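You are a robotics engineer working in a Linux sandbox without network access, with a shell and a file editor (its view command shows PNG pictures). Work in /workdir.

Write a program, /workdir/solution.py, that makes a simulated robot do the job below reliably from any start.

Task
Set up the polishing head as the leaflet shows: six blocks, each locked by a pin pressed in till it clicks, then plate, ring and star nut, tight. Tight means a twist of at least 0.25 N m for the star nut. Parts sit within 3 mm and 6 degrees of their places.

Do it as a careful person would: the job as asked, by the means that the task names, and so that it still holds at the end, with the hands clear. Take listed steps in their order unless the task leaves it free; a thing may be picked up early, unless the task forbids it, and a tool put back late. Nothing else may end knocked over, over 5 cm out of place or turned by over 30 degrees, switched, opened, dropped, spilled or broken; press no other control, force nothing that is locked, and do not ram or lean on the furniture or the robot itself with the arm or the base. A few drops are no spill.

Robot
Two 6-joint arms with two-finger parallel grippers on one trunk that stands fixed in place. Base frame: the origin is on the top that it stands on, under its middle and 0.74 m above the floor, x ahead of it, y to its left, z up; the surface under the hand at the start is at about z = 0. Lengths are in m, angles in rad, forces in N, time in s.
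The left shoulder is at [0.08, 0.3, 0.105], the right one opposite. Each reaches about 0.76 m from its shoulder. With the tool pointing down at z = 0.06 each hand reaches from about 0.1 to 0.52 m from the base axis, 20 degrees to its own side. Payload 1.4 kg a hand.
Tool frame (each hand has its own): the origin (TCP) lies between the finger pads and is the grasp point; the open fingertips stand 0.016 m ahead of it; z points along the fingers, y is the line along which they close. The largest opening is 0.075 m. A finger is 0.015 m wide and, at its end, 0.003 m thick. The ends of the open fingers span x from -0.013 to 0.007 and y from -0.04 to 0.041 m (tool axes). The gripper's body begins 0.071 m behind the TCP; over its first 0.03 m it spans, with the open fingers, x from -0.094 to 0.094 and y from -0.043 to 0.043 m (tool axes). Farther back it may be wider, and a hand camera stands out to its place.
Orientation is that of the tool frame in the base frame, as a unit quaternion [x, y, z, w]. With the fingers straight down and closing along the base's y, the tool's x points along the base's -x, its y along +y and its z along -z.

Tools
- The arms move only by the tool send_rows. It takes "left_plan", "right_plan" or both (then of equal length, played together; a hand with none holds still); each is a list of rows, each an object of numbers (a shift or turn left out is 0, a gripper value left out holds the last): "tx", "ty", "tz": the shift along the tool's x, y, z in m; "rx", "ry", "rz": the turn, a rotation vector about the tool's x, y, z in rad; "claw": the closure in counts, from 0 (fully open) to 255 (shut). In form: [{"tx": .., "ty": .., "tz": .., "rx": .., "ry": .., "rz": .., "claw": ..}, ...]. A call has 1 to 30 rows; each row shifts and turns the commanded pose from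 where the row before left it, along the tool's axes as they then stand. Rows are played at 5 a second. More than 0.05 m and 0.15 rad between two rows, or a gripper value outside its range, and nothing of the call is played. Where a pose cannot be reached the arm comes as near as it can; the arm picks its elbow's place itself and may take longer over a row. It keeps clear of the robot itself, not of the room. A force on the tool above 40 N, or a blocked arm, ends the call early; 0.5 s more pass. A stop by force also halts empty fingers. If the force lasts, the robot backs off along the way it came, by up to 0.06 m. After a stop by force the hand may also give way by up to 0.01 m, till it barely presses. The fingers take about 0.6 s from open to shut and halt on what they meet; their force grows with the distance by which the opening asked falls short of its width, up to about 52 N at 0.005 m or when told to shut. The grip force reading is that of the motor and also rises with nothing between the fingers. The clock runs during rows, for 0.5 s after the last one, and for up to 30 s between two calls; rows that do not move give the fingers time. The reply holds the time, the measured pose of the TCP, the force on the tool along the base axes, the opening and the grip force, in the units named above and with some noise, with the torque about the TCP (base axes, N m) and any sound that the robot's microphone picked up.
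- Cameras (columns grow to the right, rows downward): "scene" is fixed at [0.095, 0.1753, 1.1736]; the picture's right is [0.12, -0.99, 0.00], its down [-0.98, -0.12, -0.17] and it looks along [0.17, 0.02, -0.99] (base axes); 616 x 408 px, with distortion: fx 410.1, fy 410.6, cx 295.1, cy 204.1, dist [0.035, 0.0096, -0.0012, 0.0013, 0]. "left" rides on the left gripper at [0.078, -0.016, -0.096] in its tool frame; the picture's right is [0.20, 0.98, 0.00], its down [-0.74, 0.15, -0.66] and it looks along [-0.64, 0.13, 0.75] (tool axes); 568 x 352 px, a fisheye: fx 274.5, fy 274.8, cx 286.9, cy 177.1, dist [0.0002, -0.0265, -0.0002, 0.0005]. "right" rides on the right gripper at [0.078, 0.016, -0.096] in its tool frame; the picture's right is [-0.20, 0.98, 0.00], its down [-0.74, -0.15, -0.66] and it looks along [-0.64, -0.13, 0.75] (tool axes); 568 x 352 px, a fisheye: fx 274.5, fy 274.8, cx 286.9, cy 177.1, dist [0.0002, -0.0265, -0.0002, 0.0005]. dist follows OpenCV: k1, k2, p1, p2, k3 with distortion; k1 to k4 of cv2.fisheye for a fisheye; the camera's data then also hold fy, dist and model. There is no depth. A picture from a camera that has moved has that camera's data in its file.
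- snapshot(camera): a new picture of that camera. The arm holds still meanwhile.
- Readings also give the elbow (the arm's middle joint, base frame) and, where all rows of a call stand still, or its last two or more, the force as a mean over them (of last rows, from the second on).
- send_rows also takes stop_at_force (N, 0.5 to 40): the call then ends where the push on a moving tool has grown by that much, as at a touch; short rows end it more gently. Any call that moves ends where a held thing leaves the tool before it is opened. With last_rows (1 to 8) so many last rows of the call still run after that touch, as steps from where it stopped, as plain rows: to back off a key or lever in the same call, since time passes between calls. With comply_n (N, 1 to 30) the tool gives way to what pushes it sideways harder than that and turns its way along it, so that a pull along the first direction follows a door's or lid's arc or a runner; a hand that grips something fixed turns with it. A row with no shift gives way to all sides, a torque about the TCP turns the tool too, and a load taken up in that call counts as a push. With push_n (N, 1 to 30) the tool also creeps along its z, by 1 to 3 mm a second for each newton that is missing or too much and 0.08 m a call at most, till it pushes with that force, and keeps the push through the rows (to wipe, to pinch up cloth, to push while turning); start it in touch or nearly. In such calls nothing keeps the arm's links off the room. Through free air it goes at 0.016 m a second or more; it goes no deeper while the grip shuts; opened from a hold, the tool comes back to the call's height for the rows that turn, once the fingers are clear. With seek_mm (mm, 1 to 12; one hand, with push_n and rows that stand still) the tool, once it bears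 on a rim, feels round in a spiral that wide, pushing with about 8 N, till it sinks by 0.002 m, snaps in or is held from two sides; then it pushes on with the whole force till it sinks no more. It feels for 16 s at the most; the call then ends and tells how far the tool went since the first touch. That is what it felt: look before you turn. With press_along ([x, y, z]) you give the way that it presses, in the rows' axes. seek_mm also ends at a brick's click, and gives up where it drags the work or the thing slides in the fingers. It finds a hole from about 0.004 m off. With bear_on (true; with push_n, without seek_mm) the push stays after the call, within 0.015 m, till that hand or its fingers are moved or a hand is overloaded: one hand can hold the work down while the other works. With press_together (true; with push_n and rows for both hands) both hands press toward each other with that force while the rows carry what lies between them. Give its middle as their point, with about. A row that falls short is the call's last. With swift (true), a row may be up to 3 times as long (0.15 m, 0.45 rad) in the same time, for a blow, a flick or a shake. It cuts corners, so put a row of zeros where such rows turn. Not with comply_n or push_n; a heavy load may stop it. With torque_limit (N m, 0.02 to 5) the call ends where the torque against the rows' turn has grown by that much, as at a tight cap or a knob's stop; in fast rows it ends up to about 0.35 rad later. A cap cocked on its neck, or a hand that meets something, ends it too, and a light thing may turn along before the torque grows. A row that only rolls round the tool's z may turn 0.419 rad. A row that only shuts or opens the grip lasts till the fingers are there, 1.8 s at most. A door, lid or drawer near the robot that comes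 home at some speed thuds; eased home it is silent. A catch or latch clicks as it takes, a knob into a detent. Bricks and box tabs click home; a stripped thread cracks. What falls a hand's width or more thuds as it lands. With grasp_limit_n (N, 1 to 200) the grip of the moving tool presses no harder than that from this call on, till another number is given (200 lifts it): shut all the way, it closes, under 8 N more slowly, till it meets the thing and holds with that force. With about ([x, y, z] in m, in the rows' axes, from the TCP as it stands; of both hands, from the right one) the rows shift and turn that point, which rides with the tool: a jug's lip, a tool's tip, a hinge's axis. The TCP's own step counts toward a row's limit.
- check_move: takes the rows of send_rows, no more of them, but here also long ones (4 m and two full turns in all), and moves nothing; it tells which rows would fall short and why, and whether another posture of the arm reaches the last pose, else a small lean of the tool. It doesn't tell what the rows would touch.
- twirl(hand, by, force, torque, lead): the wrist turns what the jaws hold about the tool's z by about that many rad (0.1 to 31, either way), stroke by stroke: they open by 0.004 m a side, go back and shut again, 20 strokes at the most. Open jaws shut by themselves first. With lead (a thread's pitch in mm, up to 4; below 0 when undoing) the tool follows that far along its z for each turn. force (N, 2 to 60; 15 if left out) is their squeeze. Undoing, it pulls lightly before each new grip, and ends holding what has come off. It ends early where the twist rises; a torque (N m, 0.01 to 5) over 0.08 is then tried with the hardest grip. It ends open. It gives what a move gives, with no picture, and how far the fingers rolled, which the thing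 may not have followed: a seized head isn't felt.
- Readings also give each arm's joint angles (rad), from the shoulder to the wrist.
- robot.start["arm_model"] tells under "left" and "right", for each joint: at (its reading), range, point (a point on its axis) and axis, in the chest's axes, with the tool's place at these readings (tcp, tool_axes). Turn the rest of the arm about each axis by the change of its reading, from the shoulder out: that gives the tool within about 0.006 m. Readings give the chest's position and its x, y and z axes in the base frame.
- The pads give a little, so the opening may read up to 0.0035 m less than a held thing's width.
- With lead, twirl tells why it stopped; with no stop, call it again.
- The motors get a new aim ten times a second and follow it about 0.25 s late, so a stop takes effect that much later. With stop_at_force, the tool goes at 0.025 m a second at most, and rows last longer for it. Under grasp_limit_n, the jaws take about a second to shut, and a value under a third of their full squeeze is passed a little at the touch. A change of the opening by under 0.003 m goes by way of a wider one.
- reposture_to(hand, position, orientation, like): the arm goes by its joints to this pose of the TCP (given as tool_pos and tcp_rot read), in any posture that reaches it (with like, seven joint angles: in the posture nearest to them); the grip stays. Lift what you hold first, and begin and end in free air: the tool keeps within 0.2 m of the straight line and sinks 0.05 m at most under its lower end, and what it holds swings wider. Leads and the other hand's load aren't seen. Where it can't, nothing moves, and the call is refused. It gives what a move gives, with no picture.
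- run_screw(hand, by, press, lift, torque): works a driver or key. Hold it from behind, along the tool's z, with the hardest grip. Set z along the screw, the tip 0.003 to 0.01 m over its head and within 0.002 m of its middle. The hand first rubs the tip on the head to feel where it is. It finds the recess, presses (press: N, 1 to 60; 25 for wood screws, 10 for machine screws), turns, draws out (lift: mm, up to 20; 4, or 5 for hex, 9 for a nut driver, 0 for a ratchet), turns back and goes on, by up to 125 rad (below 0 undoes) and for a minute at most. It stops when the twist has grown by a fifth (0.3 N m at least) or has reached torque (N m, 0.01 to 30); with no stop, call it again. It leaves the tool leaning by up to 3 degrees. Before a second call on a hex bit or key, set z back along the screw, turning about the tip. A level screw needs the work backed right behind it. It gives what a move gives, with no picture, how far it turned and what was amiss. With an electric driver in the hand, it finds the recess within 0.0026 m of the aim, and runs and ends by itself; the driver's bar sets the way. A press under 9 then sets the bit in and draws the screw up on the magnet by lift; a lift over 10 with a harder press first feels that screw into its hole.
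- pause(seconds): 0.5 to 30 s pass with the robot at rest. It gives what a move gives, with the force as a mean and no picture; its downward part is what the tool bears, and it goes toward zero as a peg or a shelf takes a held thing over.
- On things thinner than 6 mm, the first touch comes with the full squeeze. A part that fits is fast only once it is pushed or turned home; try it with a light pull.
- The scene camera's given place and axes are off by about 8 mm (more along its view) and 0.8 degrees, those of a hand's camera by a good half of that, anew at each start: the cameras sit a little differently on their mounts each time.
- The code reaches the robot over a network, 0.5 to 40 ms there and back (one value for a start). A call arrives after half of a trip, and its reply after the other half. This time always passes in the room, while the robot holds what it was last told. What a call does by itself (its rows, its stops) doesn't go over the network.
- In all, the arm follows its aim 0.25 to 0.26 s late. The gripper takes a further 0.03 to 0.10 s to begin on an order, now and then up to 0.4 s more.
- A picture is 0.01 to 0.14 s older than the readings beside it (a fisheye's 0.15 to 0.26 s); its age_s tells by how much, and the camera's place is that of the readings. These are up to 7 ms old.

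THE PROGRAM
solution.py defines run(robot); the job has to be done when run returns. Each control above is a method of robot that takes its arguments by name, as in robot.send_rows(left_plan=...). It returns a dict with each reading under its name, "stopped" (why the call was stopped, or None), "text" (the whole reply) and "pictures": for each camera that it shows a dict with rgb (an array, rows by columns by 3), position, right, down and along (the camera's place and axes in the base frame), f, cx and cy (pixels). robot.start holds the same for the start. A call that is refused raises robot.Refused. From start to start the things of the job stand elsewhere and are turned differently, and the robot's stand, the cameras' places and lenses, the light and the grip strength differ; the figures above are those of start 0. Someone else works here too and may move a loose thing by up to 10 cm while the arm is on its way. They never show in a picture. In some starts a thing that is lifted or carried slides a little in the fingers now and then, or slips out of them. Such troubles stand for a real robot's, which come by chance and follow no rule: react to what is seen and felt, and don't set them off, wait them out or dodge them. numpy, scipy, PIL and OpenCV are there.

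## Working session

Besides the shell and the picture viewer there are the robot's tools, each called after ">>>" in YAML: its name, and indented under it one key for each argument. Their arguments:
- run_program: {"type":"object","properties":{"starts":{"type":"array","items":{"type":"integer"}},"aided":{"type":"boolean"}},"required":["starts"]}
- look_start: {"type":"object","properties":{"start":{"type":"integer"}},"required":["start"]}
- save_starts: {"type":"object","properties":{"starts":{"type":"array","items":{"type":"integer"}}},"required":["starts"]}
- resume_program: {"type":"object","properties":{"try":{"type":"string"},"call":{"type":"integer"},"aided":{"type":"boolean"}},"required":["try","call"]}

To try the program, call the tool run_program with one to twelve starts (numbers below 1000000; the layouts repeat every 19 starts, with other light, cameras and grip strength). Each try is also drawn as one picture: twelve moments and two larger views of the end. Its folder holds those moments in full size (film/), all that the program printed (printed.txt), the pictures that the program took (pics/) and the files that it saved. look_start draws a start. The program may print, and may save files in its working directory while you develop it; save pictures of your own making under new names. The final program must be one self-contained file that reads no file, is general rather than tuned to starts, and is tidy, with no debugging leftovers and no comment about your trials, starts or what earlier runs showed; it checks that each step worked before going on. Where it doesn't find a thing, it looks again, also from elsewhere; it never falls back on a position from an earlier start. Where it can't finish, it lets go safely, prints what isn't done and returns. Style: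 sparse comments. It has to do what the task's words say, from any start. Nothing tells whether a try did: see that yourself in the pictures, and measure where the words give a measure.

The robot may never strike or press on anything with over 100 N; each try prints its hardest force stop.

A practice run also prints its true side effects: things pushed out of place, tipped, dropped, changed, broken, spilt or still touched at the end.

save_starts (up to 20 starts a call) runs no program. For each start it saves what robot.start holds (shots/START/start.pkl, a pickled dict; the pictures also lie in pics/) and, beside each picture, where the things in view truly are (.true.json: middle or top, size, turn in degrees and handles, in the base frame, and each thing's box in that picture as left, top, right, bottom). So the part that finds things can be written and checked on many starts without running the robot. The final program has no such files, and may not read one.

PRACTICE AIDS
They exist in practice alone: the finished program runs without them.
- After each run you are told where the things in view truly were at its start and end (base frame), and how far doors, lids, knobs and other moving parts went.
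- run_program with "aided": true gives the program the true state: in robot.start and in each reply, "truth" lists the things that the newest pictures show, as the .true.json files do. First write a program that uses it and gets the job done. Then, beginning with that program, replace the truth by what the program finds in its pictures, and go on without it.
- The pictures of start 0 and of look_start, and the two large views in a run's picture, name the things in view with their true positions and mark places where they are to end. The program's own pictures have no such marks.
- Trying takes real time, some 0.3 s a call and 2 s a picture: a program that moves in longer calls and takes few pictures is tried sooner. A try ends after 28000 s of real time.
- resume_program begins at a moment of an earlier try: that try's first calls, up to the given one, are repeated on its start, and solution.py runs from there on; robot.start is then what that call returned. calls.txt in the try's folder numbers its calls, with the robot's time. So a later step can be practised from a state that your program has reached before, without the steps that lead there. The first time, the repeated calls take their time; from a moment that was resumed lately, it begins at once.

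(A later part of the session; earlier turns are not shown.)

```bash
cd /workdir && cat src/j_fit.py src/k_run.py; cat build.py dev/harness.py dev/x20* 2>/dev/null | head -150
```

```text
# ---------------------------------------------------------------- fitting

TIGHT = 0.5
POISE = {'pin': (-3, 4), 'plate': (2, 22), 'ring': (-3, 4)}


class Fitting:
    """One try at getting the held thing into its place."""

    def __init__(self, hands, arm, place):
        self.hands, self.scene, self.arm, self.thing = hands, hands.scene, arm, arm.held
        self.seat, self.heading = hands.bring(arm, place)
        self.rim = 0.0

    def aim(self, step):
        """The tool pose that puts the thing at this step from its seat."""
        return self.scene.head.pose @ self.seat @ step @ inv(self.thing.T)

    def off(self, point=np.zeros(3)):
        """Where a point of the thing is, from where it belongs, in the seat's axes."""
        return apply(inv(self.scene.head.pose @ self.seat) @ self.thing.pose, point) - point

    def above(self):
        return self.off()[2] - mouth(self.thing.kind) - self.rim

    def push(self, force, point=np.zeros(3)):
        return self.arm.bear((self.scene.head.pose @ self.seat)[:3, :3] @ force, apply(self.thing.T, point))

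    def rel(self, tag):  #DEV
        turn = upright([0, 0, 0], self.heading * (self.thing.kind != 'block'))  #DEV
        base = shift(0, 0, mouth(self.thing.kind) * (self.thing.kind != 'block'))  #DEV
        print('    ', tag, self.arm.robot.t, vec(untwist(inv(self.scene.head.pose @ self.seat @ base @ turn) @ self.thing.pose @ turn)))  #DEV

    def run(self, aside):
        kind = self.thing.kind
        if kind == 'block':
            return self.seat_block()
        if kind == 'nut':
            return self.start_nut(aside)
        if not self.enter(aside):
            return False
        self.lower()
        return self.above() < -2.5 * MM and self.lock() if kind == 'pin' else self.off()[2] < 5 * MM

    def seat_block(self):
        """Sets the block's narrow end down between the rails, slides it to the hub and lays it flat."""
        arm, inward = self.arm, np.array([-1.0, 0.0, 0.0])
        self.scene.look(arm)
        self.rel('seen')  #DEV
        arm.settle(self.aim(toe_down(22, 13, 14)), spread(1, 2, 1.15, 1), apply(self.thing.T, TOE))
        arm.glide(self.aim(toe_down(22, 2.5, 14)), 0.004, np.zeros(6), 1)
        self.rel('down')  #DEV
        if self.off(TOE)[2] > 5.5 * MM:
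            return False
        arm.glide(self.aim(toe_down(0, 2.5, 12)), 0.005, self.push(inward, TOE), 0)
        arm.glide(self.aim(toe_down(-0.7, 0.5, 6)), 0.003, self.push(inward, TOE), 0)
        arm.glide(self.aim(toe_down(-0.7, 0, 0)), 0.003, self.push(inward / 2, TOE) + self.push(-4 * UP))
        self.scene.look(arm)
        self.rel('flat')  #DEV
        return abs(self.off(TOE)[2]) < 3.5 * MM

    def poise(self, step, height, tolerance):
        """Brings the thing to where the shoulder alone can lower it by that height to this step."""
        foot = self.thing.T[:3, 3]
        self.arm.settle(shift(*-height * self.arm.arc(foot)) @ self.aim(step), tolerance, foot)

    def touch(self):
        """Lowers the thing till it bears on the mouth of its place, and notes how high that was felt."""
        for force in (3, 5):
            self.arm.sink(self.thing.T[:3, 3], max(self.above(), MM), force)
            self.rel('down')  #DEV
            if self.above() < 1.5 * MM:
                break
        self.rim = np.clip(self.above(), 0, 2.5 * MM)

    def enter(self, aside):
        """Slides a leaning round part over the mouth of its place till it catches, then sets it upright."""
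        arm, kind = self.arm, self.thing.kind
        step, along = functools.partial(at_mouth, kind, self.heading), rz(self.heading)[:, 0]
        ahead, height = POISE[kind]
        self.scene.look(arm)
        self.rel('hover')  #DEV
        arm.glide(self.aim(step(ahead, aside, height + 2)), 0.007)
        self.scene.look(arm)
        self.rel('seen')  #DEV
        if kind == 'plate':
            arm.settle(self.aim(step(ahead, aside, height)), spread(0.8, 2, 2, 6), self.thing.T[:3, 3], 3)
            self.rel('settled')  #DEV
            arm.glide(self.aim(step(ahead, aside, 15)), 0.004, np.zeros(6), 0)
            arm.glide(self.aim(step(-2, aside, 6)), 0.004, np.zeros(6), 0)
        else:
            self.poise(step(ahead, aside, 0), height * MM, spread(0.8, 2.5, 2, 6))
            self.rel('settled')  #DEV
        self.touch()
        for force in (1.5, 3):
            arm.glide(self.aim(step(2, aside, -0.5)), 0.002, self.push(force * along - 3 * UP), 1)
            self.rel('slid')  #DEV
            if self.off() @ along > 0 or self.above() < -1.5 * MM:
                break
        arm.glide(self.aim(step(0, 0, -3, 0)), 0.006, self.push(0.5 * along - 3 * UP))
        self.rel('upright')  #DEV
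        self.scene.look(arm)
        self.rel('seen')  #DEV
        return np.hypot(*self.off()[:2]) < 3.5 * MM and self.above() < -1.5 * MM

    def lower(self):
        self.arm.glide(self.aim(np.eye(4)), 0.005, self.push(-3 * UP))
        self.scene.look(self.arm)
        self.rel('lowered')  #DEV

    def lock(self):
        """Presses the pin in till it clicks."""
        for force in (15, 21, 27):
            if not self.arm.snapped:
                self.arm.glide(self.aim(shift(*self.off()[:2])), 0.0012, self.push(-force * UP))
                self.rel(f'pressed {force} f{self.arm.force[2]:.0f}')  #DEV
        return self.arm.snapped

    def start_nut(self, aside):
        """Centres the nut on the stud, turns it by one stroke and tries with a light pull whether the thread has taken."""
        arm, top = self.arm, shift(aside * MM / 2, 0, mouth('nut'))
        self.scene.look(arm)
        arm.glide(self.aim(shift(0, 0, 6 * MM) @ top), 0.005)
        self.scene.look(arm)
        self.poise(top, 4 * MM, spread(0.5, 2, 1, 6))
        self.rel('settled')  #DEV
        self.touch()
        arm.glide(self.aim(shift(0, 0, -MM) @ top @ screwed(STROKE)), 0.018, self.push(-4 * UP))
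        self.rel('turned')  #DEV
        low = self.off()[2]
        arm.glide(shift(0, 0, 3 * MM) @ arm.pose, 0.002, self.push(2 * UP))
        self.rel('pulled')  #DEV
        return self.off()[2] < low + 2 * MM and np.hypot(*self.off()[:2]) < 3.5 * MM


class Tightening:
    """Runs the nut down stroke by stroke and pulls it tight."""

    def __init__(self, hands, arm, nut, grip):
        self.hands, self.scene, self.arm, self.nut, self.grip = hands, hands.scene, arm, nut, grip

    def turn(self, angle, step, **stops):
        """Turns the held nut; returns the angle that it went."""
        arm, before = self.arm, self.nut.pose
        axis = self.scene.head.pose @ shift(0, 0, (inv(self.scene.head.pose) @ before)[2, 3])
        arm.glide(axis @ screwed(angle) @ inv(axis) @ arm.pose, step, arm.bear(-1.5 * UP, PAD), **stops)
        print('    turn', arm.robot.t, round(angle / DEG), round(-yaw_of(inv(before) @ self.nut.pose) / DEG, 1), 'lag', (arm.command - arm.q) / DEG, arm.force, arm.reply[arm.hand + '_torque'])  #DEV
        return -yaw_of(inv(before) @ self.nut.pose)

    def regrip(self):
        arm, nut = self.arm, self.nut
        self.hands.let_go(arm, self.scene.head, 0.02)
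        nut.put(upright([0, 0, nut.T[2, 3]], yaw_of(nut.T)), spread(0.2, 0.7, 0.3, 6), self.scene.head)
        stance = self.hands.planner.stance(arm, nut, nut.pose, self.grip.T, arm.width)
        if stance is None:
            raise Trouble('no room to turn the nut')
        arm.glide(stance.T, 0.026)
        self.scene.look(arm)
        print('    nut at', vec(untwist(nut.T)), [(t['centre'], t['yaw']) for t in arm.robot.truth or [] if 'nut' in t['name']])  #DEV
        stance = self.hands.planner.stance(arm, nut, nut.pose, self.grip.T, arm.width, near=stance.T) or stance
        arm.settle(stance.T, spread(1.2, 1.5, 2, 5), PAD, 2)
        self.hands.grasp(arm, nut, self.grip)

    def tight(self):
        """Leans on the nut with the wrist. It is tight if it holds that twist without turning."""
        for _ in range(3):
            gone = self.turn(5 * DEG, 0.004)
            twist_read = self.arm.reply[self.arm.hand + '_torque'][2]
            if gone < 1.2 * DEG and twist_read > TIGHT:
                print(f'The star nut holds a twist of {twist_read:.2f} N m as read.')
                return True
        return False

    def run(self):
        for _ in range(30):
            left = (inv(self.scene.head.pose @ places('nut')[0]) @ self.nut.pose)[2, 3]
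            gone = self.turn(STROKE, 0.026 if left > 2.8 * MM else 0.007, torque_limit=0.25)
            if gone < STROKE - 15 * DEG and self.tight():
                return True
            self.regrip()
        return False
# ---------------------------------------------------------------- the job

# Postures of the left arm that show the table: four look down, four look ahead.
VIEWPOINTS = np.array([[-45, -2, 92, 80, 25, -90], [0, -2, 92, 80, 25, -90], [0, -2, 92, 80, -25, 90], [35, -2, 92, 80, -25, 90],
                       [-60, -10, 100, 82, 0, 0], [-20, -10, 100, 82, 0, 0], [20, -10, 100, 82, 0, 0], [50, -14, 105, 82, 0, 30]]) * DEG
PATIENCE = 16


class Job:
    def __init__(self, robot):
        self.scene = Scene(robot)
        self.hands, self.calibrated = Hands(self.scene), set()
        self.planner, self.arms = self.hands.planner, list(self.scene.arms.values())
        for arm in self.arms:
            arm.resume()

    def calibrate(self, arm):
        """Looks at the head in three postures, which shows how the arm and its camera truly stand."""
        self.calibrated.add(arm)
        outward = (self.scene.head.pose[:3, 3] - arm_base(arm.hand))[:2]
        x, y = arm_base(arm.hand)[:2] + min(np.linalg.norm(outward) - 0.04, 0.36) * unit(outward)
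        for turn, height, tilt in ((0, 0.2, 0.2), (0.7, 0.16, 0.2), (-0.7, 0.16, 0.1)):
            self.hands.travel(arm, tool([x, y, height], np.arctan2(outward[1], outward[0]) + turn, tilt))
            self.scene.look(arm)

    def survey(self, kinds):
        """Looks from one viewpoint after another till none of these kinds is missing."""
        def remoteness(view):
            arm, q = view
            camera = fk(q, arm.hand) @ arm.camera.T
            middle = camera[:3, 3] - camera[:3, 2] * camera[2, 3] / camera[2, 2]
            return np.linalg.norm(middle - self.scene.lost[-1]) + 0.1 * (arm not in self.hands.busy)

        views = [(arm, mirrored(q, arm.hand)) for group in (VIEWPOINTS[:4], VIEWPOINTS[4:]) for arm in self.arms for q in group]
        for arm, q in sorted(views, key=remoteness) if self.scene.lost else views:
            if not any(self.scene.lacks(kind) for kind in kinds):
                break
            if self.scene.head and arm not in self.calibrated:
                self.calibrate(arm)
            self.hands.move(arm, q)
            review(self.scene, arm)
        self.scene.lost.clear()

    def find_all(self):
        self.survey(WANTED)
        for arm in self.arms:
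            if self.scene.head and arm not in self.calibrated:
                self.calibrate(arm)
        return self.scene.head is not None

    def place_next(self, kind):
        """Moves one more thing of that kind; true once all of them are in their places."""
        if self.scene.lost or not any(thing.kind == kind and thing.place is None for thing in self.scene.things):
            self.survey([other for other in WANTED if other != 'holder'])
        move = self.planner.next_move(kind)
        if move is None:
            self.planner.barred.clear()
            for thing in self.scene.loose(kind):
                self.scene.forget(thing)
            raise Trouble(f'no {kind} is found that can be put in place')
        print('MOVE', kind, self.scene.robot.n, self.scene.robot.t, move.thing.pose[:3, 3], move.arm.hand, move.place, 'tilt', round(lean_of(move.grip.T @ frame(DOWN, [0, 0, 0])) / DEG), move.grip.width)  #DEV
        self.hands.take(move.arm, move.thing, move.grip)
        if move.spot is not None:
            self.hands.set_down(move.arm, move.spot)
        else:
            self.insert(move.arm, move.place)
            self.hands.let_go(move.arm, self.scene.head)
            self.confirm(move.arm, move.thing, move.place)
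        return sum(thing.kind == kind and thing.place is not None for thing in self.scene.things) == WANTED[kind]

    def insert(self, arm, place):
        """Tries to fit the held thing, a little to either side if need be, and then with the hand turned another way."""
        kind, arm.snapped = arm.held.kind, False
        for _ in range(3):
            try:
                if any(Fitting(self.hands, arm, place).run(aside) for aside in (0, 0, 1.5, -1.5)):
                    return
            except Blocked as trouble:
                if kind == 'pin' and arm.snapped:
                    return
                print(f'Trouble: {trouble}.')
            print('Trouble: stance barred')  #DEV
            self.planner.barred.append(self.hands.tried)
        raise Trouble(f'the {kind} does not go in')

    def confirm(self, arm, thing, place):
        """Checks from above that a thing sits in its place. A pin's click and the pull on the nut have shown that already."""
        seat = places(thing.kind)[place]
        if thing.kind in ('pin', 'nut'):
            thing.place = place
        self.hands.go(arm)
        thing.loosen(spread(1, 1, 2, 2))
        fit = self.scene.look(arm).get(thing)
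        off = inv(seat) @ thing.T
        print('   seated', thing.kind, vec(untwist(off)), fit and (fit.good, fit.seen))  #DEV
        if thing.place is None and fit and (fit.gone or np.linalg.norm(off[:3, 3]) > (3 if thing.kind == 'block' else 5) * MM or lean_of(off) > 4 * DEG):
            raise Trouble(f'the {thing.kind} does not sit in its place')
        thing.place = place
        if thing.kind != 'nut':
            thing.put(seat, spread(0.5, 0.3, 0.3, 0.7), self.scene.head)

    def tighten(self):
        nut = next(thing for thing in self.scene.things if thing.kind == 'nut')
        options = [(found.cost + grip.cost, arm, grip) for arm in self.arms for grip in grips('nut')
                   for found in [self.planner.taking(arm, nut, grip)] if found]
        if not options:
            self.planner.barred.clear()
            raise Trouble('no room to turn the nut')
        _, arm, grip = min(options, key=lambda option: option[0])
        self.hands.take(arm, nut, grip)
        tight = Tightening(self.hands, arm, nut, grip).run()
        self.hands.let_go(arm, self.scene.head, 0.02)
        return tight

    def free_hands(self):
        """Gets rid of what a hand still holds, without dropping it."""
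        for arm in self.arms:
            thing = arm.held
            if arm.dropped:
                arm.held = None
                thing.attach(None)
                self.scene.forget(thing)
            elif thing and thing.place is not None:
                self.hands.let_go(arm, self.scene.head)
            elif thing:
                hold = min(TURNS.get(thing.kind, ANY_TURN) @ inv(thing.T), key=lambda T: np.linalg.norm(untwist(inv(T) @ arm.grip.T)))
                easiest = min(grips(thing.kind), key=lambda grip: grip.cost)
                move = self.planner.relay(thing, [(arm, SimpleNamespace(T=hold, width=arm.width))], [(arm, easiest)])
                self.hands.set_down(arm, move.spot if move else arm.found_at)

    def finish(self):
        for arm in self.arms:
            self.hands.park(arm)
        return True

    def persist(self, step):
        """Repeats a step till it reports that it is through, getting over troubles on the way."""
        troubles = 0
        for _ in range(4 * PATIENCE):
            checkpoint(self.scene.robot, self)  #DEV
            try:
                self.free_hands()
                if step():
                    return True
            except Trouble as trouble:
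                print(f'Trouble: {trouble}.')
                if self.hands.tried:
                    self.planner.barred.append(self.hands.tried)
                troubles += 1
                if troubles == PATIENCE:
                    break
            self.hands.tried = None
        return False

    def run(self):
        steps = {'finding the head': self.find_all}
        for kind, name in (('block', 'blocks'), ('pin', 'lock pins'), ('plate', 'clamp plate'), ('ring', 'water ring'), ('nut', 'star nut')):
            steps['fitting the ' + name] = functools.partial(self.place_next, kind)
        steps['tightening the star nut'] = self.tighten
        left = list(steps)
        left = left[getattr(self, 'stage', 0):]  #DEV
        while left and self.persist(steps[left[0]]):
            left.pop(0)
            self.stage = len(steps) - len(left)  #DEV
            if self.stage == LAST_STAGE: break  #DEV
        self.persist(self.finish)
        print('Not done: ' + ', '.join(left) + '.' if left else 'Done: the polishing head is set up.')


def run(robot):
    Job(robot).run()
import sys, glob
src = ''.join(open(f).read().rstrip('\n') + '\n\n\n' for f in sorted(glob.glob('/workdir/src/[a-z]_*.py')))
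src = ''.join(l for l in src.splitlines(True) if '#DEV' not in l or (len(sys.argv) > 1 and 'self.last' not in l)).rstrip('\n') + '\n'
if len(sys.argv) > 1:
    resume = None
    if len(sys.argv) > 2: resume = (glob.glob(f'/workdir/runs/{sys.argv[2]}*')[0] + f'/state_{sys.argv[3]}.pkl', int(sys.argv[3]))
    src += f'\nRESUME = {resume!r}\n' + open('/workdir/dev/harness.py').read() + open('/workdir/dev/common.py').read() + open(f'/workdir/dev/{sys.argv[1]}.py').read()
compile(src, 's', 'exec'); open('/workdir/solution.py', 'w').write(src); print(len(src.splitlines()), 'lines')
# ================================================================ development harness (not part of the final program)
import time, pickle, os, io, sys, traceback
np.set_printoptions(precision=2, suppress=True, linewidth=170)
class Logged:
    def __init__(s, robot, n=0):
        s._r = robot; s.start = robot.start; s.Refused = robot.Refused; s.n = n; s.log = [('start', {}, robot.start)]; s.t = robot.start.get('t', 0); s.truth = robot.start.get('truth'); s.wait = 0
    def __getattr__(s, name):
        def f(**kw):
            s.n += 1; t0 = time.time()
            try: r = getattr(s._r, name)(**kw)
            except s.Refused as e:
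                s.log.append((name, kw, {'refused': str(e)})); print('REFUSED', name, e); raise
            s.wait += time.time() - t0
            q = dict(r); q['pictures'] = {c: {**p, 'rgb': cv2.imencode('.png', np.asarray(p['rgb']))[1]} for c, p in (r.get('pictures') or {}).items()}
            s.log.append((name, kw, q)); s.t = r.get('t', s.t)
            if r.get('truth'): s.truth = r['truth']
            extra = [l for l in r['text'].split('\n') if not l.startswith(('left_', 'right_', 'chest', 't:', 'left joints allow', 'right joints allow', 'every row', 'truth'))]
            if extra and name not in ('snapshot', 'check_move'): print(f'  [{s.n}] {name}:', ' | '.join(extra)[:400])
            return r
        return f
class P_(pickle.Pickler):
    def persistent_id(s, o):
        if isinstance(o, Logged): return 'robot'
        if isinstance(o, type) and globals().get(o.__name__) is o and o.__name__ not in ('SimpleNamespace', 'Rotation', 'ConvexHull'): return 'c:' + o.__name__
def checkpoint(robot, state, tag=''):
    with open(f'state_{robot.n}.pkl', 'wb') as f: P_(f).dump(state)
    print(f'CHECKPOINT {robot.n} {tag} t={robot.t}')
def restore(robot, path):
    class U(pickle.Unpickler):
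        def persistent_load(s, k): return robot if k == 'robot' else globals()[k[2:]]
    out = U(open(path, 'rb')).load(); hs = out[0] if isinstance(out, tuple) else out
    for a in hs.scene.arms.values():
        if not hasattr(a, 'aim'): a.aim = fk(a.command, a.hand)
        if not hasattr(a, 'grip'): a.grip = a.held and min(grips(a.held.kind), key=lambda g: g.cost); a.found_at = None
        if not hasattr(a, 'drag'): a.drag = np.zeros((2, 6))
    for t in hs.scene.things:
        if vars(t).pop('fallen', False): t.rest = LYING
    return out
NAMES = {'polishing head': 'head', 'abrasive block': 'block', 'lock pin': 'pin', 'clamp plate': 'plate', 'water ring': 'ring', 'star nut': 'nut'}
def true_things(truth):
    return [(NAMES[t['name']], upright([*t['centre'][:2], t['foot_top_z'][0] + (DISC_TOP if t['name'] == 'polishing head' else 0)], t['yaw'] * DEG), t) for t in truth if t['name'] in NAMES]
def vec(x): return np.r_[x[:3] / MM, x[3:] / DEG].round(1)
def sketch(view, fits, name):
    s = 2; im = cv2.resize((255 * (view.rgb[..., ::-1] / 255) ** .8).astype(np.uint8), None, fx=s, fy=s, interpolation=cv2.INTER_CUBIC)
    for f in fits:
        if not hasattr(f, 'samples'): continue
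        good = np.zeros(len(f.found), bool); good[np.flatnonzero(f.found)[abs(f.r) < .9]] = True
        for u, g in zip(view.project(apply(f.T, f.samples.X)), good): cv2.circle(im, tuple(((u + .5) * s - .5).round().astype(int).tolist()), 1, ((0, 255, 0) if f.good else (0, 255, 255)) if g else (255, 0, 255), -1)
    cv2.imwrite(name, im, [cv2.IMWRITE_JPEG_QUALITY, 88])
_look = Scene.look
def look_(self, arm, view=None, *a, **k):
    view = view or self.picture(arm.hand); t0 = time.process_time()
    fits = _look(self, arm, view, *a, **k); sketch(view, fits.values(), f'fit_{self.robot.n:04d}.jpg')
    print(f'  [{self.robot.n}] look {arm.hand} {time.process_time() - t0:.1f}s', ' '.join(f"{t.kind[:2]}{self.things.index(t)}:{f.share:.2f}/{f.strain:.0f}{'' if f.good else '!'}" for t, f in fits.items() if f.seen > 10))
    return fits
Scene.look = look_
_print = print
def print(*a, **k):
    with open('notes.txt', 'a') as f: _print(*a, **k, file=f)
    if not QUIET or str(a[0]).startswith(('END', 'Traceback', 'Not done', 'Done', 'Trouble')): _print(*a, **k)
QUIET = False; LAST_STAGE = 99
def run(robot):
    robot = Logged(robot, RESUME[1] if RESUME else 0); t0 = time.time()
    try: main(robot)
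    except Exception: print(traceback.format_exc())
    finally:
        pickle.dump(robot.log, open('log.pkl', 'wb')); print(f'END calls {robot.n} sim {robot.t} real {time.time() - t0:.0f} waiting {robot.wait:.0f}')
def main(robot):
    (restore(robot, RESUME[0]) if RESUME else Job(robot)).run()
QUIET = True
```

```bash
cd /workdir && cat dev/ctx.sh; for s in 31 24; do echo "=== $s"; grep -n -B12 -A14 "slipped from" runs/037_start$s/notes.txt | cut -c1-260; done
```

```text
#!/bin/bash
# ctx.sh run start pattern before after
grep -v '\] look' /workdir/runs/$1_start$2/notes.txt | grep -B${4:-8} -A${5:-2} -m${6:-1} -- "$3" | cut -c1-${W:-210}
=== 31
105-     down 343.3 [ 21.3  -0.   13.2   0.2 -14.1  -0.1]
106-  [227] look left 0.5s he0:0.85/1 bl6:0.79/0 bl2:0.93/1 bl4:0.89/1 bl3:0.92/0 bl16:0.89/1 pl1:1.00/0 bl5:1.00/0
107-     flat 349.6 [-0.5  0.4  0.4  0.4 -0.   0.1]
108-  [232] look left 0.6s he0:0.88/1 bl6:0.88/1 bl2:0.93/1 bl4:0.90/1 bl3:0.92/1 bl16:0.87/1 pl1:1.00/0 bl5:1.00/0
109-   seated block [-0.6  0.1  0.8  0.1  0.3 -0.1] (True, 133)
110-CHECKPOINT 232  t=354.2
111-MOVE block 232 354.2 [ 0.35  0.5  -0.  ] left 3 tilt 20 0.0554
112-  [235] look left 0.2s he0:1.00/2 bl5:1.00/1
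113-  [241] look left 0.1s bl5:1.00/1
114-   grip miss [-0.3 -0.8 -0.5 -0.1 -0.1 -0.3] gap 12.0
115-   width 0.0556
116-  [245] send_rows: stopped in row 12 (left hand): the held thing left the tool; the commanded pose is now the measured one
117:Trouble: the block has slipped from the fingers.
118-CHECKPOINT 246  t=373.7
119-A block has to be looked for again.
120-  [249] look left 0.3s he0:0.89/1 bl3:1.00/1 bl15:0.98/1 bl2:0.91/1
121-  [252] look left 0.4s he0:0.96/1 bl3:1.00/1 bl2:0.87/0! bl15:0.92/1 bl4:0.97/1 bl5:1.00/0!
122-   found block 0 [ 0.36  0.51 -0.  ] -65 1.0 89
123-MOVE block 252 385.8 [ 0.36  0.51 -0.  ] left 3 tilt 10 0.0554
124-  [255] look left 0.1s bl16:1.00/1
125-  [261] look left 0.1s bl16:0.99/1
126-   grip miss [ 0.8  0.2  0.9  0.4 -0.5 -0.2] gap 12.0
127-   width 0.0559
128-  [270] look left 0.8s he0:0.81/1 bl16:0.97/3 bl2:0.95/1 bl3:0.99/1 bl5:1.00/1 bl15:0.99/1 bl4:0.94/1 pi13:0.88/1 pi12:0.71/1! ho7:1.00/1 pi8:0.83/0! pl1:1.00/0
129-  [275] look left 1.8s he0:0.54/1 bl16:0.79/0 bl2:0.79/1 bl3:0.92/1 bl5:0.94/1 bl15:0.96/1 bl4:0.91/1 pi13:0.89/1 pi12:0.81/1 ho7:1.00/1 pi14:1.00/0 pl1:1.00/1
130-     seen 414.8 [ 21.6   1.8  20.4   2.7 -13.6   0.3]
131-     down 423.4 [ 20.7   1.1  12.5   0.5 -13.7  -0.5]
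=== 24
41-     down 138.0 [ 20.2  -0.1  11.8   0.1 -13.8   0.1]
42-  [77] look left 0.5s he0:0.96/1 bl1:0.90/0 bl4:1.00/0! pl12:0.94/0
43-     flat 144.1 [-0.8 -0.1  1.   0.2 -0.4  0.3]
44-  [82] look left 0.4s he0:0.94/1 bl1:0.96/0 bl4:1.00/0 ho9:1.00/0! pl12:1.00/0
45-   seated block [-0.6 -0.2  0.9 -0.2  0.3  0.1] (True, 146)
46-CHECKPOINT 82  t=149.3
47-MOVE block 82 149.3 [ 0.5   0.62 -0.  ] left 2 tilt 30 0.04
48-  [85] look left 0.1s bl6:0.95/1 bl8:1.00/1 bl4:1.00/0
49-  [91] look left 0.1s bl8:1.00/1 bl6:0.97/0
50-   grip miss [ 0.  -0.1  0.1 -0.1  0.1 -0. ] gap 12.0
51-   width 0.0399
52-  [95] send_rows: stopped in row 17 (left hand): the held thing left the tool; the commanded pose is now the measured one
53:Trouble: the block has slipped from the fingers.
54-CHECKPOINT 96  t=171.8
55-A block has to be looked for again.
56-  [99] look left 0.2s he0:0.90/1 bl5:0.97/0 bl7:0.95/1 bl1:1.00/2 bl4:1.00/0
57-   found block 0 [ 0.43  0.62 -0.  ] -159 0.98 53
58-MOVE block 99 175.8 [ 0.43  0.62 -0.  ] left 2 tilt 20 0.04
59-  [102] look left 0.1s bl16:1.00/1 bl6:0.98/1 bl4:0.98/0
60-  [108] look left 0.1s bl16:1.00/1 bl6:0.95/1
61-   grip miss [ 0.8  0.6 -0.   0.1 -0.  -0.2] gap 12.0
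62-   width 0.0396
63-  [115] look left 0.5s he0:0.93/1 bl16:0.97/0 bl1:0.93/1 pi3:0.89/0 bl7:0.97/1 pi2:0.82/0 pi10:0.94/0 bl4:0.98/1 ho8:0.98/1 bl6:0.91/1 pl11:1.00/1
64-  [120] look left 0.7s he0:0.92/1 bl16:0.90/1 bl1:0.92/1 pi3:0.94/0 pi2:0.89/0 pi10:0.94/0 bl4:0.96/0 ho8:0.98/1 pi9:0.80/0! bl6:0.91/0 pl11:1.00/0
65-     seen 203.9 [ 20.3   0.3  25.2  -0.1 -13.8  -0.3]
66-     down 208.6 [ 20.3   0.8  11.    0.1 -14.2  -0.1]
67-  [127] look left 0.7s he0:0.92/1 bl16:0.93/0 bl1:0.88/2 pi3:0.94/0 pi2:0.95/0 pi10:0.88/0 bl4:0.89/0 ho8:1.00/1 pi9:0.82/0 bl6:0.81/0 pl11:1.00/0
```

View /workdir/runs/037_start27/film.png

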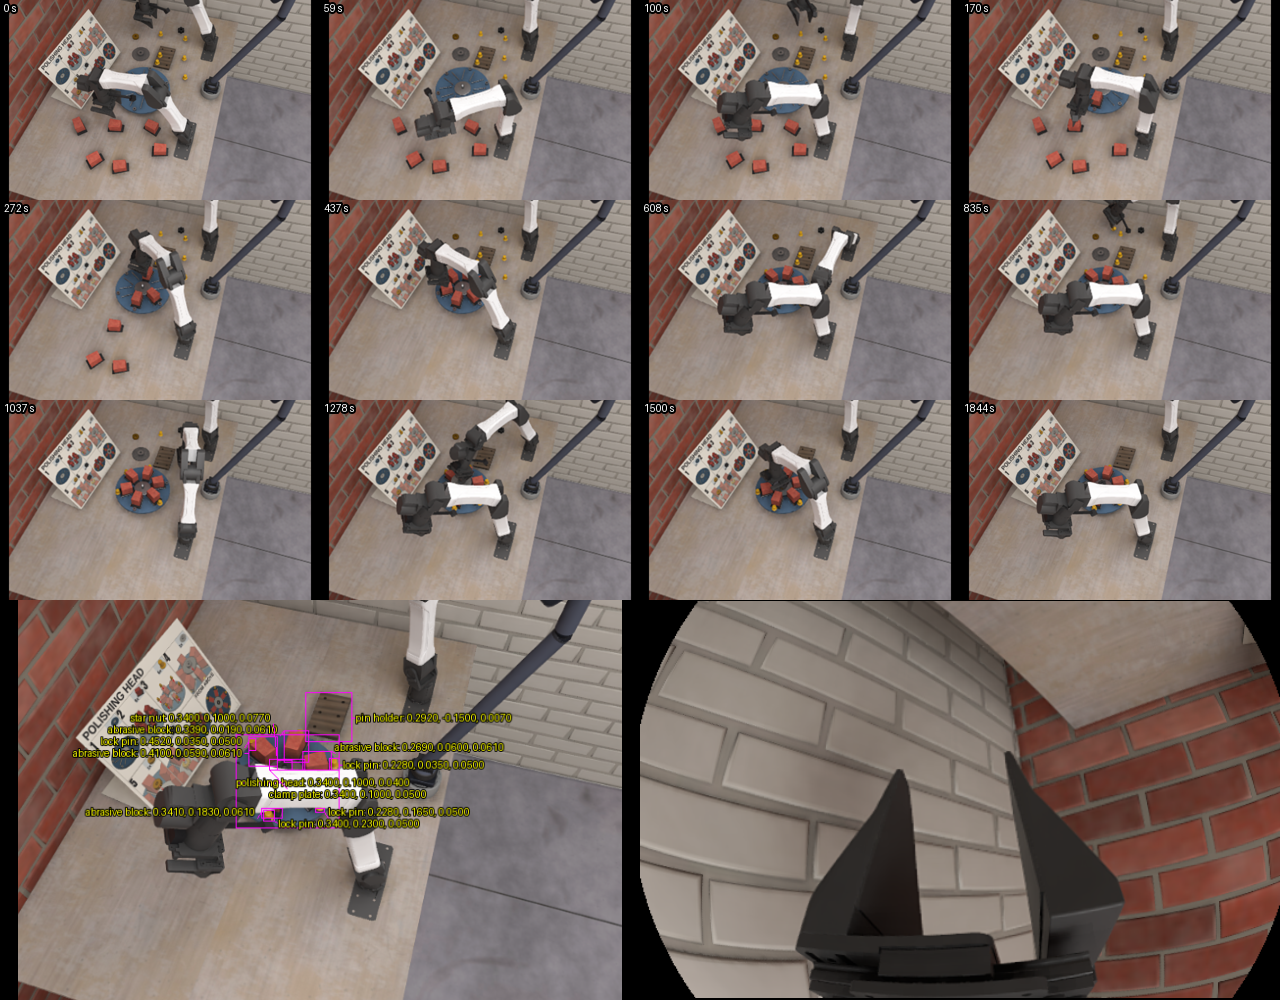

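```bash
cd /workdir && grep -v '\] look' runs/037_start27/notes.txt | grep -n "MOVE\|Trouble\|send_rows\|seated\|looked for" | cut -c1-230 | head -90
```

```text
20:MOVE block 49 102.8 [0.23 0.29 0.  ] left 1 tilt 10 0.0554
26:   seated block [-0.7 -0.6  0.8 -0.1  0.2 -0.6] (True, 146)
28:MOVE block 81 148.3 [ 0.4   0.33 -0.  ] left 4 tilt 10 0.04
31:  [93] send_rows: stopped in row 9 (left hand): the held thing left the tool; the commanded pose is now the measured one
32:Trouble: the block has slipped from the fingers.
34:A block has to be looked for again.
36:MOVE block 105 183.3 [ 0.57  0.38 -0.  ] left 2 tilt 30 0.04
42:   seated block [-0.9 -0.3  0.9  0.  -0.4 -0.1] (True, 120)
44:MOVE block 140 232.7 [0.15 0.39 0.  ] left 4 tilt 10 0.0554
50:   seated block [-0.5 -0.1  0.8 -0.1  0.1  0. ] (True, 150)
52:MOVE block 174 276.7 [0.31 0.52 0.  ] left 3 tilt 10 0.0554
58:   seated block [-0.7 -0.2  0.7 -0.2  0.  -0.3] (True, 135)
60:MOVE block 211 329.0 [ 0.43  0.52 -0.  ] left 5 tilt 10 0.04
63:A holder has to be looked for again.
67:   seated block [-0.7  0.1  1.   0.1 -0.1 -0.3] (True, 127)
69:MOVE block 244 372.3 [ 0.4   0.34 -0.  ] left 0 tilt 10 0.04
70:A block has to be looked for again.
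72:Trouble: the block has been moved.
74:MOVE block 253 382.8 [ 0.48  0.31 -0.  ] left 0 tilt 10 0.04
80:   seated block [-0.5  0.4  1.3 -0.1 -0.5  0.2] (True, 124)
82:MOVE pin 282 422.3 [ 0.17 -0.17  0.  ] left 5 tilt 15 0.0178
97:  [315] send_rows: heard: snap
99:   seated pin [ 1.9  0.2 -1.7  0.2  0.4 47.9] (True, 17)
101:MOVE pin 320 487.9 [ 0.2  -0.32  0.  ] right 2 tilt 12 0.0178
132:Trouble: stance barred
133:Trouble: the pin cannot be fitted as it is held.
135:MOVE pin 430 656.9 [ 0.4 -0.4  0. ] right 2 tilt 25 0.0178
166:Trouble: stance barred
167:Trouble: the pin cannot be fitted as it is held.
169:MOVE pin 533 809.9 [ 0.42 -0.35  0.  ] right 4 tilt 12 0.0178
180:  [569] send_rows: heard: snap
182:   seated pin [   0.4    0.2   -0.1    0.1   -1.4 -156.3] (True, 29)
184:MOVE pin 574 875.3 [ 0.31 -0.16  0.  ] right 2 tilt 30 0.0178
196:  [614] send_rows: heard: snap
198:   seated pin [   0.5    0.1    0.3   -2.4    3.6 -132.1] (True, 49)
200:MOVE pin 619 947.4 [ 0.31 -0.1   0.  ] left 0 tilt 15 0.0178
211:  [662] send_rows: heard: snap
213:   seated pin [ 1.2  0.3 -1.9  1.1  1.2 59.7] (True, 16)
215:MOVE pin 667 1021.6 [ 0.14 -0.05  0.  ] left 1 tilt 0 0.0178
228:  [701] send_rows: heard: snap
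231:   seated pin [ 1.6 -0.2 -1.4  0.1  0.6 60.1] (True, 26)
233:MOVE pin 706 1080.1 [ 0.35 -0.32  0.  ] right 3 tilt 30 0.0178
253:  [766] send_rows: heard: snap
255:   seated pin [   0.4    0.3    0.1    0.5    0.5 -168.4] (True, 49)
257:MOVE plate 771 1168.8 [ 0.43 -0.15 -0.  ] right 0 tilt 22 0.036000000000000004
268:Trouble: the plate cannot be fitted as it is held.
270:MOVE plate 823 1239.6 [ 0.38 -0.42  0.  ] right 0 tilt 22 0.036000000000000004
284:  [879] send_rows: stops so far: 1, the hardest at 40 N | stopped in row 5 (right hand): the force on the tool passed its limit at 40 N (the readings are from after the stop); the commanded pose is now the measured one
286:Trouble: the right arm was stopped.
287:Trouble: stance barred
288:  [882] send_rows: stops so far: 1, the hardest at 40 N
289:Trouble: the plate cannot be fitted as it is held.
291:  [885] send_rows: stops so far: 1, the hardest at 40 N
292:  [888] send_rows: stops so far: 1, the hardest at 40 N
293:  [890] send_rows: stops so far: 1, the hardest at 40 N
294:  [891] send_rows: stops so far: 1, the hardest at 40 N
295:  [892] send_rows: stops so far: 1, the hardest at 40 N
296:  [893] send_rows: stops so far: 1, the hardest at 40 N
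297:MOVE plate 893 1330.3 [ 0.4  -0.34  0.  ] right 0 tilt 22 0.036000000000000004
298:  [895] send_rows: stops so far: 1, the hardest at 40 N
299:  [898] send_rows: stops so far: 1, the hardest at 40 N
300:  [900] send_rows: stops so far: 1, the hardest at 40 N
301:  [902] send_rows: stops so far: 1, the hardest at 40 N
302:  [903] send_rows: stops so far: 1, the hardest at 40 N
304:  [904] send_rows: stops so far: 1, the hardest at 40 N
306:  [906] send_rows: stops so far: 1, the hardest at 40 N
307:  [908] send_rows: stops so far: 1, the hardest at 40 N
308:  [911] send_rows: stops so far: 1, the hardest at 40 N
309:  [913] send_rows: stops so far: 1, the hardest at 40 N
311:  [915] send_rows: stops so far: 1, the hardest at 40 N
313:  [917] send_rows: stops so far: 1, the hardest at 40 N
314:  [918] send_rows: stops so far: 1, the hardest at 40 N
315:  [919] send_rows: stops so far: 1, the hardest at 40 N
317:  [920] send_rows: stops so far: 1, the hardest at 40 N
318:  [921] send_rows: stops so far: 1, the hardest at 40 N
319:  [922] send_rows: stops so far: 1, the hardest at 40 N
321:  [923] send_rows: stops so far: 1, the hardest at 40 N
323:  [924] send_rows: stops so far: 1, the hardest at 40 N
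326:  [926] send_rows: stops so far: 1, the hardest at 40 N
328:  [928] send_rows: stops so far: 1, the hardest at 40 N
329:  [929] send_rows: stops so far: 1, the hardest at 40 N
330:  [931] send_rows: stops so far: 1, the hardest at 40 N
331:   seated plate [ -1.   -0.2   1.6  -0.   -0.  -12. ] (True, 92)
333:MOVE ring 932 1376.8 [ 0.5  -0.27 -0.  ] right 0 tilt 22 0.04
334:  [934] send_rows: stops so far: 1, the hardest at 40 N
335:  [936] send_rows: stops so far: 1, the hardest at 40 N
336:  [938] send_rows: stops so far: 1, the hardest at 40 N
337:  [940] send_rows: stops so far: 1, the hardest at 40 N
338:  [942] send_rows: stops so far: 1, the hardest at 40 N
340:  [943] send_rows: stops so far: 1, the hardest at 40 N
```

```bash
cd /workdir && dev/ctx.sh 037 24 "arm was stopped" 10 8 2; echo ======; dev/ctx.sh 037 22 "no room to grip" 6 16 1; echo ======;  dev/ctx.sh 037 30 "ring has slipped" 6 10 1
```

```text
     upright 450.9 [ 0.1 -0.9 -4.  -0.3  0.  -0. ]
   two orders [np.int64(186), 474]
     seen 450.9 [ 0.5 -1.3 -3.8 -0.4  0.2  0.1]
     lowered 453.5 [ 0.5 -1.3 -4.7 -0.4  0.1  0.1]
  [293] send_rows: heard: snap
     pressed 15 f19 456.0 [-0.4 -3.  -7.5 -0.5 -0.   0. ]
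   seated pin [ 1.5  0.8 -1.9  0.7  0.2 60. ] (True, 18)
CHECKPOINT 298  t=460.8
MOVE pin 298 460.8 [ 0.12 -0.17  0.  ] left 2 tilt 12 0.0178
  [314] send_rows: left hand out of reach, approached as far as the arm can: row 2 (row 2: the arm would meet the robot's body; short by 0.007 m and 0.0 rad)
Trouble: the left arm was stopped.
CHECKPOINT 315  t=494.3
MOVE pin 315 494.3 [ 0.12 -0.17  0.  ] left 2 tilt 12 0.0178
  [325] send_rows: left hand out of reach, approached as far as the arm can: row 1 (row 1: the arm would meet the robot's body; short by 0.006 m and 0.052 rad)
Trouble: the left arm was stopped.
CHECKPOINT 326  t=518.1
MOVE pin 326 518.1 [ 0.28 -0.11  0.  ] left 2 tilt 12 0.0178
   grip miss [0.6 0.4 1.4 0.2 0.  0. ] gap 12.0
   width 0.0165
     hover 560.5 [ 4.8 -6.6 13.6  0.2  0.   0.5]
     seen 563.8 [-2.4  0.3  5.4 -0.4 12.   0.1]
     settled 566.0 [-2.5  1.4  5.5 -0.1 12.1  0.2]
     down 567.5 [-2.9 -0.3  0.  -2.1 12.1  0. ]
======
     lowered 698.5 [ 1.3  0.5 -5.4 -0.1  0.1  0.2]
  [444] send_rows: heard: snap
     pressed 15 f17 701.0 [ 1.2 -0.8 -9.4 -0.1 -0.2 -0.1]
   seated pin [ 0.9 -0.1 -1.3  0.4  1.1 60. ] (True, 24)
CHECKPOINT 449  t=705.2
MOVE pin 449 705.2 [ 0.08 -0.01  0.  ] right None tilt 40 0.0178
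Trouble: no room to grip the pin.
CHECKPOINT 462  t=733.0
A pin has to be looked for again.
Trouble: no pin is found that can be put in place.
CHECKPOINT 462  t=733.0
   found pin 0 [ 0.08 -0.01 -0.  ] 0 1.0 28
MOVE pin 467 747.7 [ 0.08 -0.01 -0.  ] right None tilt 40 0.0178
Trouble: no room to grip the pin.
CHECKPOINT 475  t=766.2
A pin has to be looked for again.
Trouble: no pin is found that can be put in place.
CHECKPOINT 475  t=766.2
   found pin 0 [ 0.08 -0.   -0.  ] 0 1.0 28
MOVE pin 480 780.5 [ 0.08 -0.   -0.  ] right None tilt 40 0.0178
   grip miss [-0.3  0.  -0.3  0.1  0.1 -0.1] gap 12.0
   width 0.0166
CHECKPOINT 502  t=818.6
======
   seated plate [-1.1 -0.7  1.4  0.1 -0.3 -0. ] (True, 98)
CHECKPOINT 537  t=819.0
MOVE ring 537 819.0 [ 0.46 -0.35 -0.  ] right 0 tilt 22 0.04
   grip miss [ 1.   0.1  0.3 -0.   0.1  0.2] gap 12.0
   width 0.0383
  [550] send_rows: stopped in row 11 (right hand): the held thing left the tool; the commanded pose is now the measured one
Trouble: the ring has slipped from the fingers.
CHECKPOINT 551  t=837.4
A ring has to be looked for again.
   found ring 0 [ 0.46 -0.36 -0.  ] 0 0.97 29
MOVE ring 554 843.7 [ 0.46 -0.36 -0.  ] right 0 tilt 22 0.04
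   grip miss [ 0.7  0.8  0.1 -0.1 -0.   0.2] gap 12.0
   width 0.0383
     hover 870.7 [-1.1  2.1 14.2 -0.2  0.3  0.1]
     seen 874.0 [ -4.9   1.    1.6  -0.1 -11.1  -0.4]
     settled 880.0 [ -4.6   0.7   1.6  -0.  -11.2  -0.5]
     down 881.5 [ -4.    0.9  -0.7   0.1 -11.2  -0.4]
```

```bash
cd /workdir && grep -v '\] look' runs/037_start27/notes.txt | sed -n '101,168p;233,290p' | cut -c1-200
```

```text
MOVE pin 320 487.9 [ 0.2  -0.32  0.  ] right 2 tilt 12 0.0178
   grip miss [ 1.8 -2.3  0.5  0.5 -0.3 -0.2] gap 12.0
   width 0.0166
     hover 547.6 [  4.3 -13.4  17.6  -0.3   0.2   0.1]
     seen 550.6 [-4.6 -6.7 11.  -1.3 12.5 -0.3]
     settled 556.4 [-3.4  0.7  4.3  0.8 12.9 -0.8]
     down 558.0 [-3.  -0.  -2.2  1.4 12.9 -0.9]
     slid 559.3 [ 1.5 -1.5 -1.5  0.2 12.7 -0.2]
     upright 562.0 [13.3 -5.9 -6.4 -0.  -2.6  0.9]
     seen 562.0 [12.5 -6.2 -4.9 -0.1 -2.5  1. ]
     hover 570.9 [  7.3 -10.3  16.4  -0.5   0.3   0.4]
     seen 574.9 [-3.3 -7.  12.3 -2.6  9.8  0.5]
     settled 580.7 [-3.6  1.3  5.2  0.9 11.8  0.2]
     down 582.2 [-3.   1.6 -0.4  1.7 12.   0.5]
     slid 583.7 [ 2.6 -1.8 -0.2  0.3 12.7  0.1]
     upright 586.5 [11.1 -8.9 -3.1 -1.1 -2.3  0.6]
     seen 586.5 [10.  -9.2 -1.3 -1.4 -2.4  0.2]
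     hover 594.3 [  7.  -11.9  21.5  -1.2   0.4   0.7]
     seen 597.4 [-4.9 -4.7 13.9 -1.5 12.5 -0.1]
     settled 602.0 [-3.6  0.9  3.8  1.  12.9 -0.6]
     down 603.5 [-4.2  1.1  1.2  1.6 13.9 -0.5]
     slid 605.1 [ 2.2 -1.5  2.  -0.5 13.  -0.2]
     upright 607.8 [11.9 -5.1 -7.6  0.1 -2.7  0.5]
     seen 607.8 [11.9 -6.8 -5.4 -0.4 -2.7  0.5]
     hover 615.6 [  5.5 -12.8  23.3  -1.8   0.9   0.2]
     seen 618.7 [-4.9 -7.5 14.6 -1.3 12.9 -0.3]
     settled 624.7 [-3.3 -1.5  4.2  1.  13.1 -0.9]
     down 626.2 [-3.4 -1.1  1.1  1.3 13.1 -0.9]
     slid 627.6 [ 1.6 -1.1  1.7  0.1 12.7 -0.3]
     upright 630.3 [11.4 -7.3 -7.  -0.4 -2.6  0.5]
     seen 630.3 [11.1 -8.1 -5.8 -0.8 -2.7  0.5]
Trouble: stance barred
Trouble: the pin cannot be fitted as it is held.
CHECKPOINT 414  t=630.3
MOVE pin 430 656.9 [ 0.4 -0.4  0. ] right 2 tilt 25 0.0178
   grip miss [ 0.1 -1.   0.3  0.   0.1 -0.2] gap 12.0
   width 0.0164
     hover 704.0 [  5.6 -13.1  27.1  -1.8   0.4  -0.2]
     seen 707.1 [-4.  -5.6  9.6 -1.1 12.9 -0.1]
     settled 713.0 [-2.5 -1.5  4.5  0.1 12.9 -0.4]
     down 714.5 [-1.  -2.7  0.4  0.7 13.5  0. ]
     slid 715.8 [ 1.3 -1.8  0.1  0.  13.3 -0.1]
     upright 718.5 [11.1 -7.2 -9.7  0.  -2.7  0.8]
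     seen 718.5 [11.2 -7.7 -8.5 -0.2 -2.7  0.9]
     hover 726.7 [  6.5 -11.2  21.4  -1.4   0.3   0.1]
     seen 729.8 [-4.8 -6.2 13.1 -1.4 12.8 -0.1]
     settled 733.1 [-3.1  0.4  2.9  1.  13.5 -0.5]
     down 734.6 [-2.  -0.3 -0.5  1.8 14.6 -0. ]
     slid 736.3 [ 0.9 -1.4  0.4 -0.  13.3 -0.2]
     upright 739.0 [12.7 -6.1 -8.8  0.1 -2.7  0.4]
     seen 739.0 [12.9 -6.8 -8.3 -0.  -2.7  0.5]
     hover 747.2 [  6.2 -12.2  23.7  -2.    0.5   0.1]
     seen 750.4 [-3.4 -3.8 12.  -1.4 12.8 -0.3]
     settled 756.2 [-2.3  3.4  2.7  1.1 12.7 -0.1]
     down 757.8 [-2.4  3.8 -0.7  1.7 12.7 -0.1]
     slid 759.1 [ 2.1 -1.5  0.7 -0.1 13.1 -0. ]
     upright 761.8 [12.1 -5.2 -9.2  0.1 -2.6  0.6]
     seen 761.8 [12.1 -6.3 -8.3 -0.2 -2.7  0.6]
     hover 770.1 [  7.6 -10.   19.5  -0.9   0.3   0.3]
     seen 773.2 [-4.1 -6.4  9.  -0.8 12.9 -0.3]
     settled 779.2 [-4.  -1.7  4.6  0.9 13.2 -0.8]
     down 780.7 [-2.7 -0.4 -1.4  2.1 13.6 -0.5]
     slid 782.2 [ 1.3 -0.9  0.3  0.2 13.  -0.2]
     upright 785.0 [10.4 -7.1 -3.7 -1.  -2.4  0.6]
     seen 785.0 [10.7 -8.3 -1.7 -1.3 -2.3  0.7]
Trouble: stance barred
Trouble: the pin cannot be fitted as it is held.
CHECKPOINT 518  t=785.0
MOVE pin 706 1080.1 [ 0.35 -0.32  0.  ] right 3 tilt 30 0.0178
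   grip miss [ 1.4 -3.3  1.   0.4 -0.4 -0.1] gap 12.0
   width 0.0166
     hover 1124.8 [ 6.7 -5.9 18.5 -0.2  0.6  0.4]
     seen 1127.9 [-4.3 -3.3  5.9  0.  12.6  0.1]
     settled 1129.7 [-2.6 -0.8  4.2  0.4 12.2 -0. ]
     down 1131.2 [-0.4  0.5 -2.2  1.2 11.2  0.1]
     slid 1132.8 [-0.7 -1.1 -1.  -0.3 13.6 -0.6]
     slid 1133.9 [ 0.1 -1.  -1.8 -0.3 13.4 -0.5]
     upright 1136.6 [-0.4  0.  -1.8  0.7 -0.  -0.3]
     seen 1136.6 [-0.1  0.5 -1.5  0.8  0.  -0.3]
     hover 1144.7 [10.4 -2.2 15.3  0.2 -0.2  0.3]
     seen 1148.0 [-3.4 -2.5  5.6  0.1 12.9  0. ]
     settled 1152.8 [-2.6 -0.6  4.9  0.  12.5 -0.7]
     down 1154.3 [-0.8  1.1 -1.2  0.8 11.7 -0.6]
     slid 1155.6 [-2.1 -0.9  0.8 -0.3 13.7 -0.7]
     slid 1156.7 [-2.1 -1.9  0.6 -0.5 13.8 -0.6]
     upright 1159.7 [-1.1  0.4 -1.7  1.   0.  -0.3]
     seen 1159.7 [ 0.1  0.4 -1.9  1.1 -0.  -0.1]
     lowered 1161.8 [ 0.1  0.3 -3.3  0.7  0.3  0.4]
  [766] send_rows: heard: snap
     pressed 15 f17 1164.4 [-0.  -1.6 -7.6  0.2  0.5 -0.2]
   seated pin [   0.4    0.3    0.1    0.5    0.5 -168.4] (True, 49)
CHECKPOINT 771  t=1168.8
MOVE plate 771 1168.8 [ 0.43 -0.15 -0.  ] right 0 tilt 22 0.036000000000000004
   grip miss [ 1.4 -0.9  0.9  0.1 -0.1  0.1] gap 12.0
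   width 0.0353
     hover 1202.4 [ 4.5  4.7 34.6  0.1 -0.4  0.5]
     seen 1205.0 [ 5.5  3.3 28.2 -0.1 -9.2  0.2]
     settled 1209.5 [ 0.9  2.3 18.6 -0.4 -7.2  0.3]
     down 1213.3 [ 3.3  3.7  2.5 -0.  -9.2  0.3]
     down 1214.8 [ 3.3  3.6  2.8 -0.  -9.3  0.2]
     slid 1216.1 [ 3.9  2.8  3.1 -0.1 -9.4  0.1]
     upright 1218.4 [ 6.4  2.3  6.5 -0.1 -1.4  0.1]
     seen 1218.4 [ 7.7  1.9  9.   0.8 -4.7  0.4]
Trouble: the plate cannot be fitted as it is held.
CHECKPOINT 812  t=1223.0
MOVE plate 823 1239.6 [ 0.38 -0.42  0.  ] right 0 tilt 22 0.036000000000000004
   grip miss [ 0.9 -3.   0.3 -0.1  0.  -0.2] gap 12.0
   width 0.035
     hover 1275.7 [ 4.7  4.5 34.   0.1 -0.5  0.5]
     seen 1278.4 [ 5.2  3.3 26.7 -0.1 -9.1  0.3]
     settled 1283.1 [ 2.7  2.3 21.  -0.2 -8.  -0.6]
     down 1287.3 [ 4.8  4.1  2.7  0.4 -9.3 -0. ]
     down 1288.8 [ 4.8  4.   3.1  0.3 -9.4 -0. ]
     slid 1290.1 [ 5.9  2.5  3.8  0.2 -9.4 -0.2]
     upright 1292.5 [12.1  3.6  6.8  0.2 -2.5  0. ]
     seen 1292.5 [12.6  2.9  9.   0.6 -2.5 -0.1]
     hover 1299.9 [ 5.6  0.6 34.7  0.  -1.3 -0.3]
     seen 1302.6 [  7.    4.2  29.3   0.  -10.1   0.1]
     settled 1307.5 [ 2.5  1.4 21.2 -0.2 -8.3 -0.2]
  [879] send_rows: stops so far: 1, the hardest at 40 N | stopped in row 5 (right hand): the force on the tool passed its limit at 40 N (the readings are from after the stop); the commanded pose is no
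  [880] reposture_to: stops so far: 1, the hardest at 40 N
Trouble: the right arm was stopped.
Trouble: stance barred
  [882] send_rows: stops so far: 1, the hardest at 40 N
Trouble: the plate cannot be fitted as it is held.
CHECKPOINT 883  t=1315.6
```

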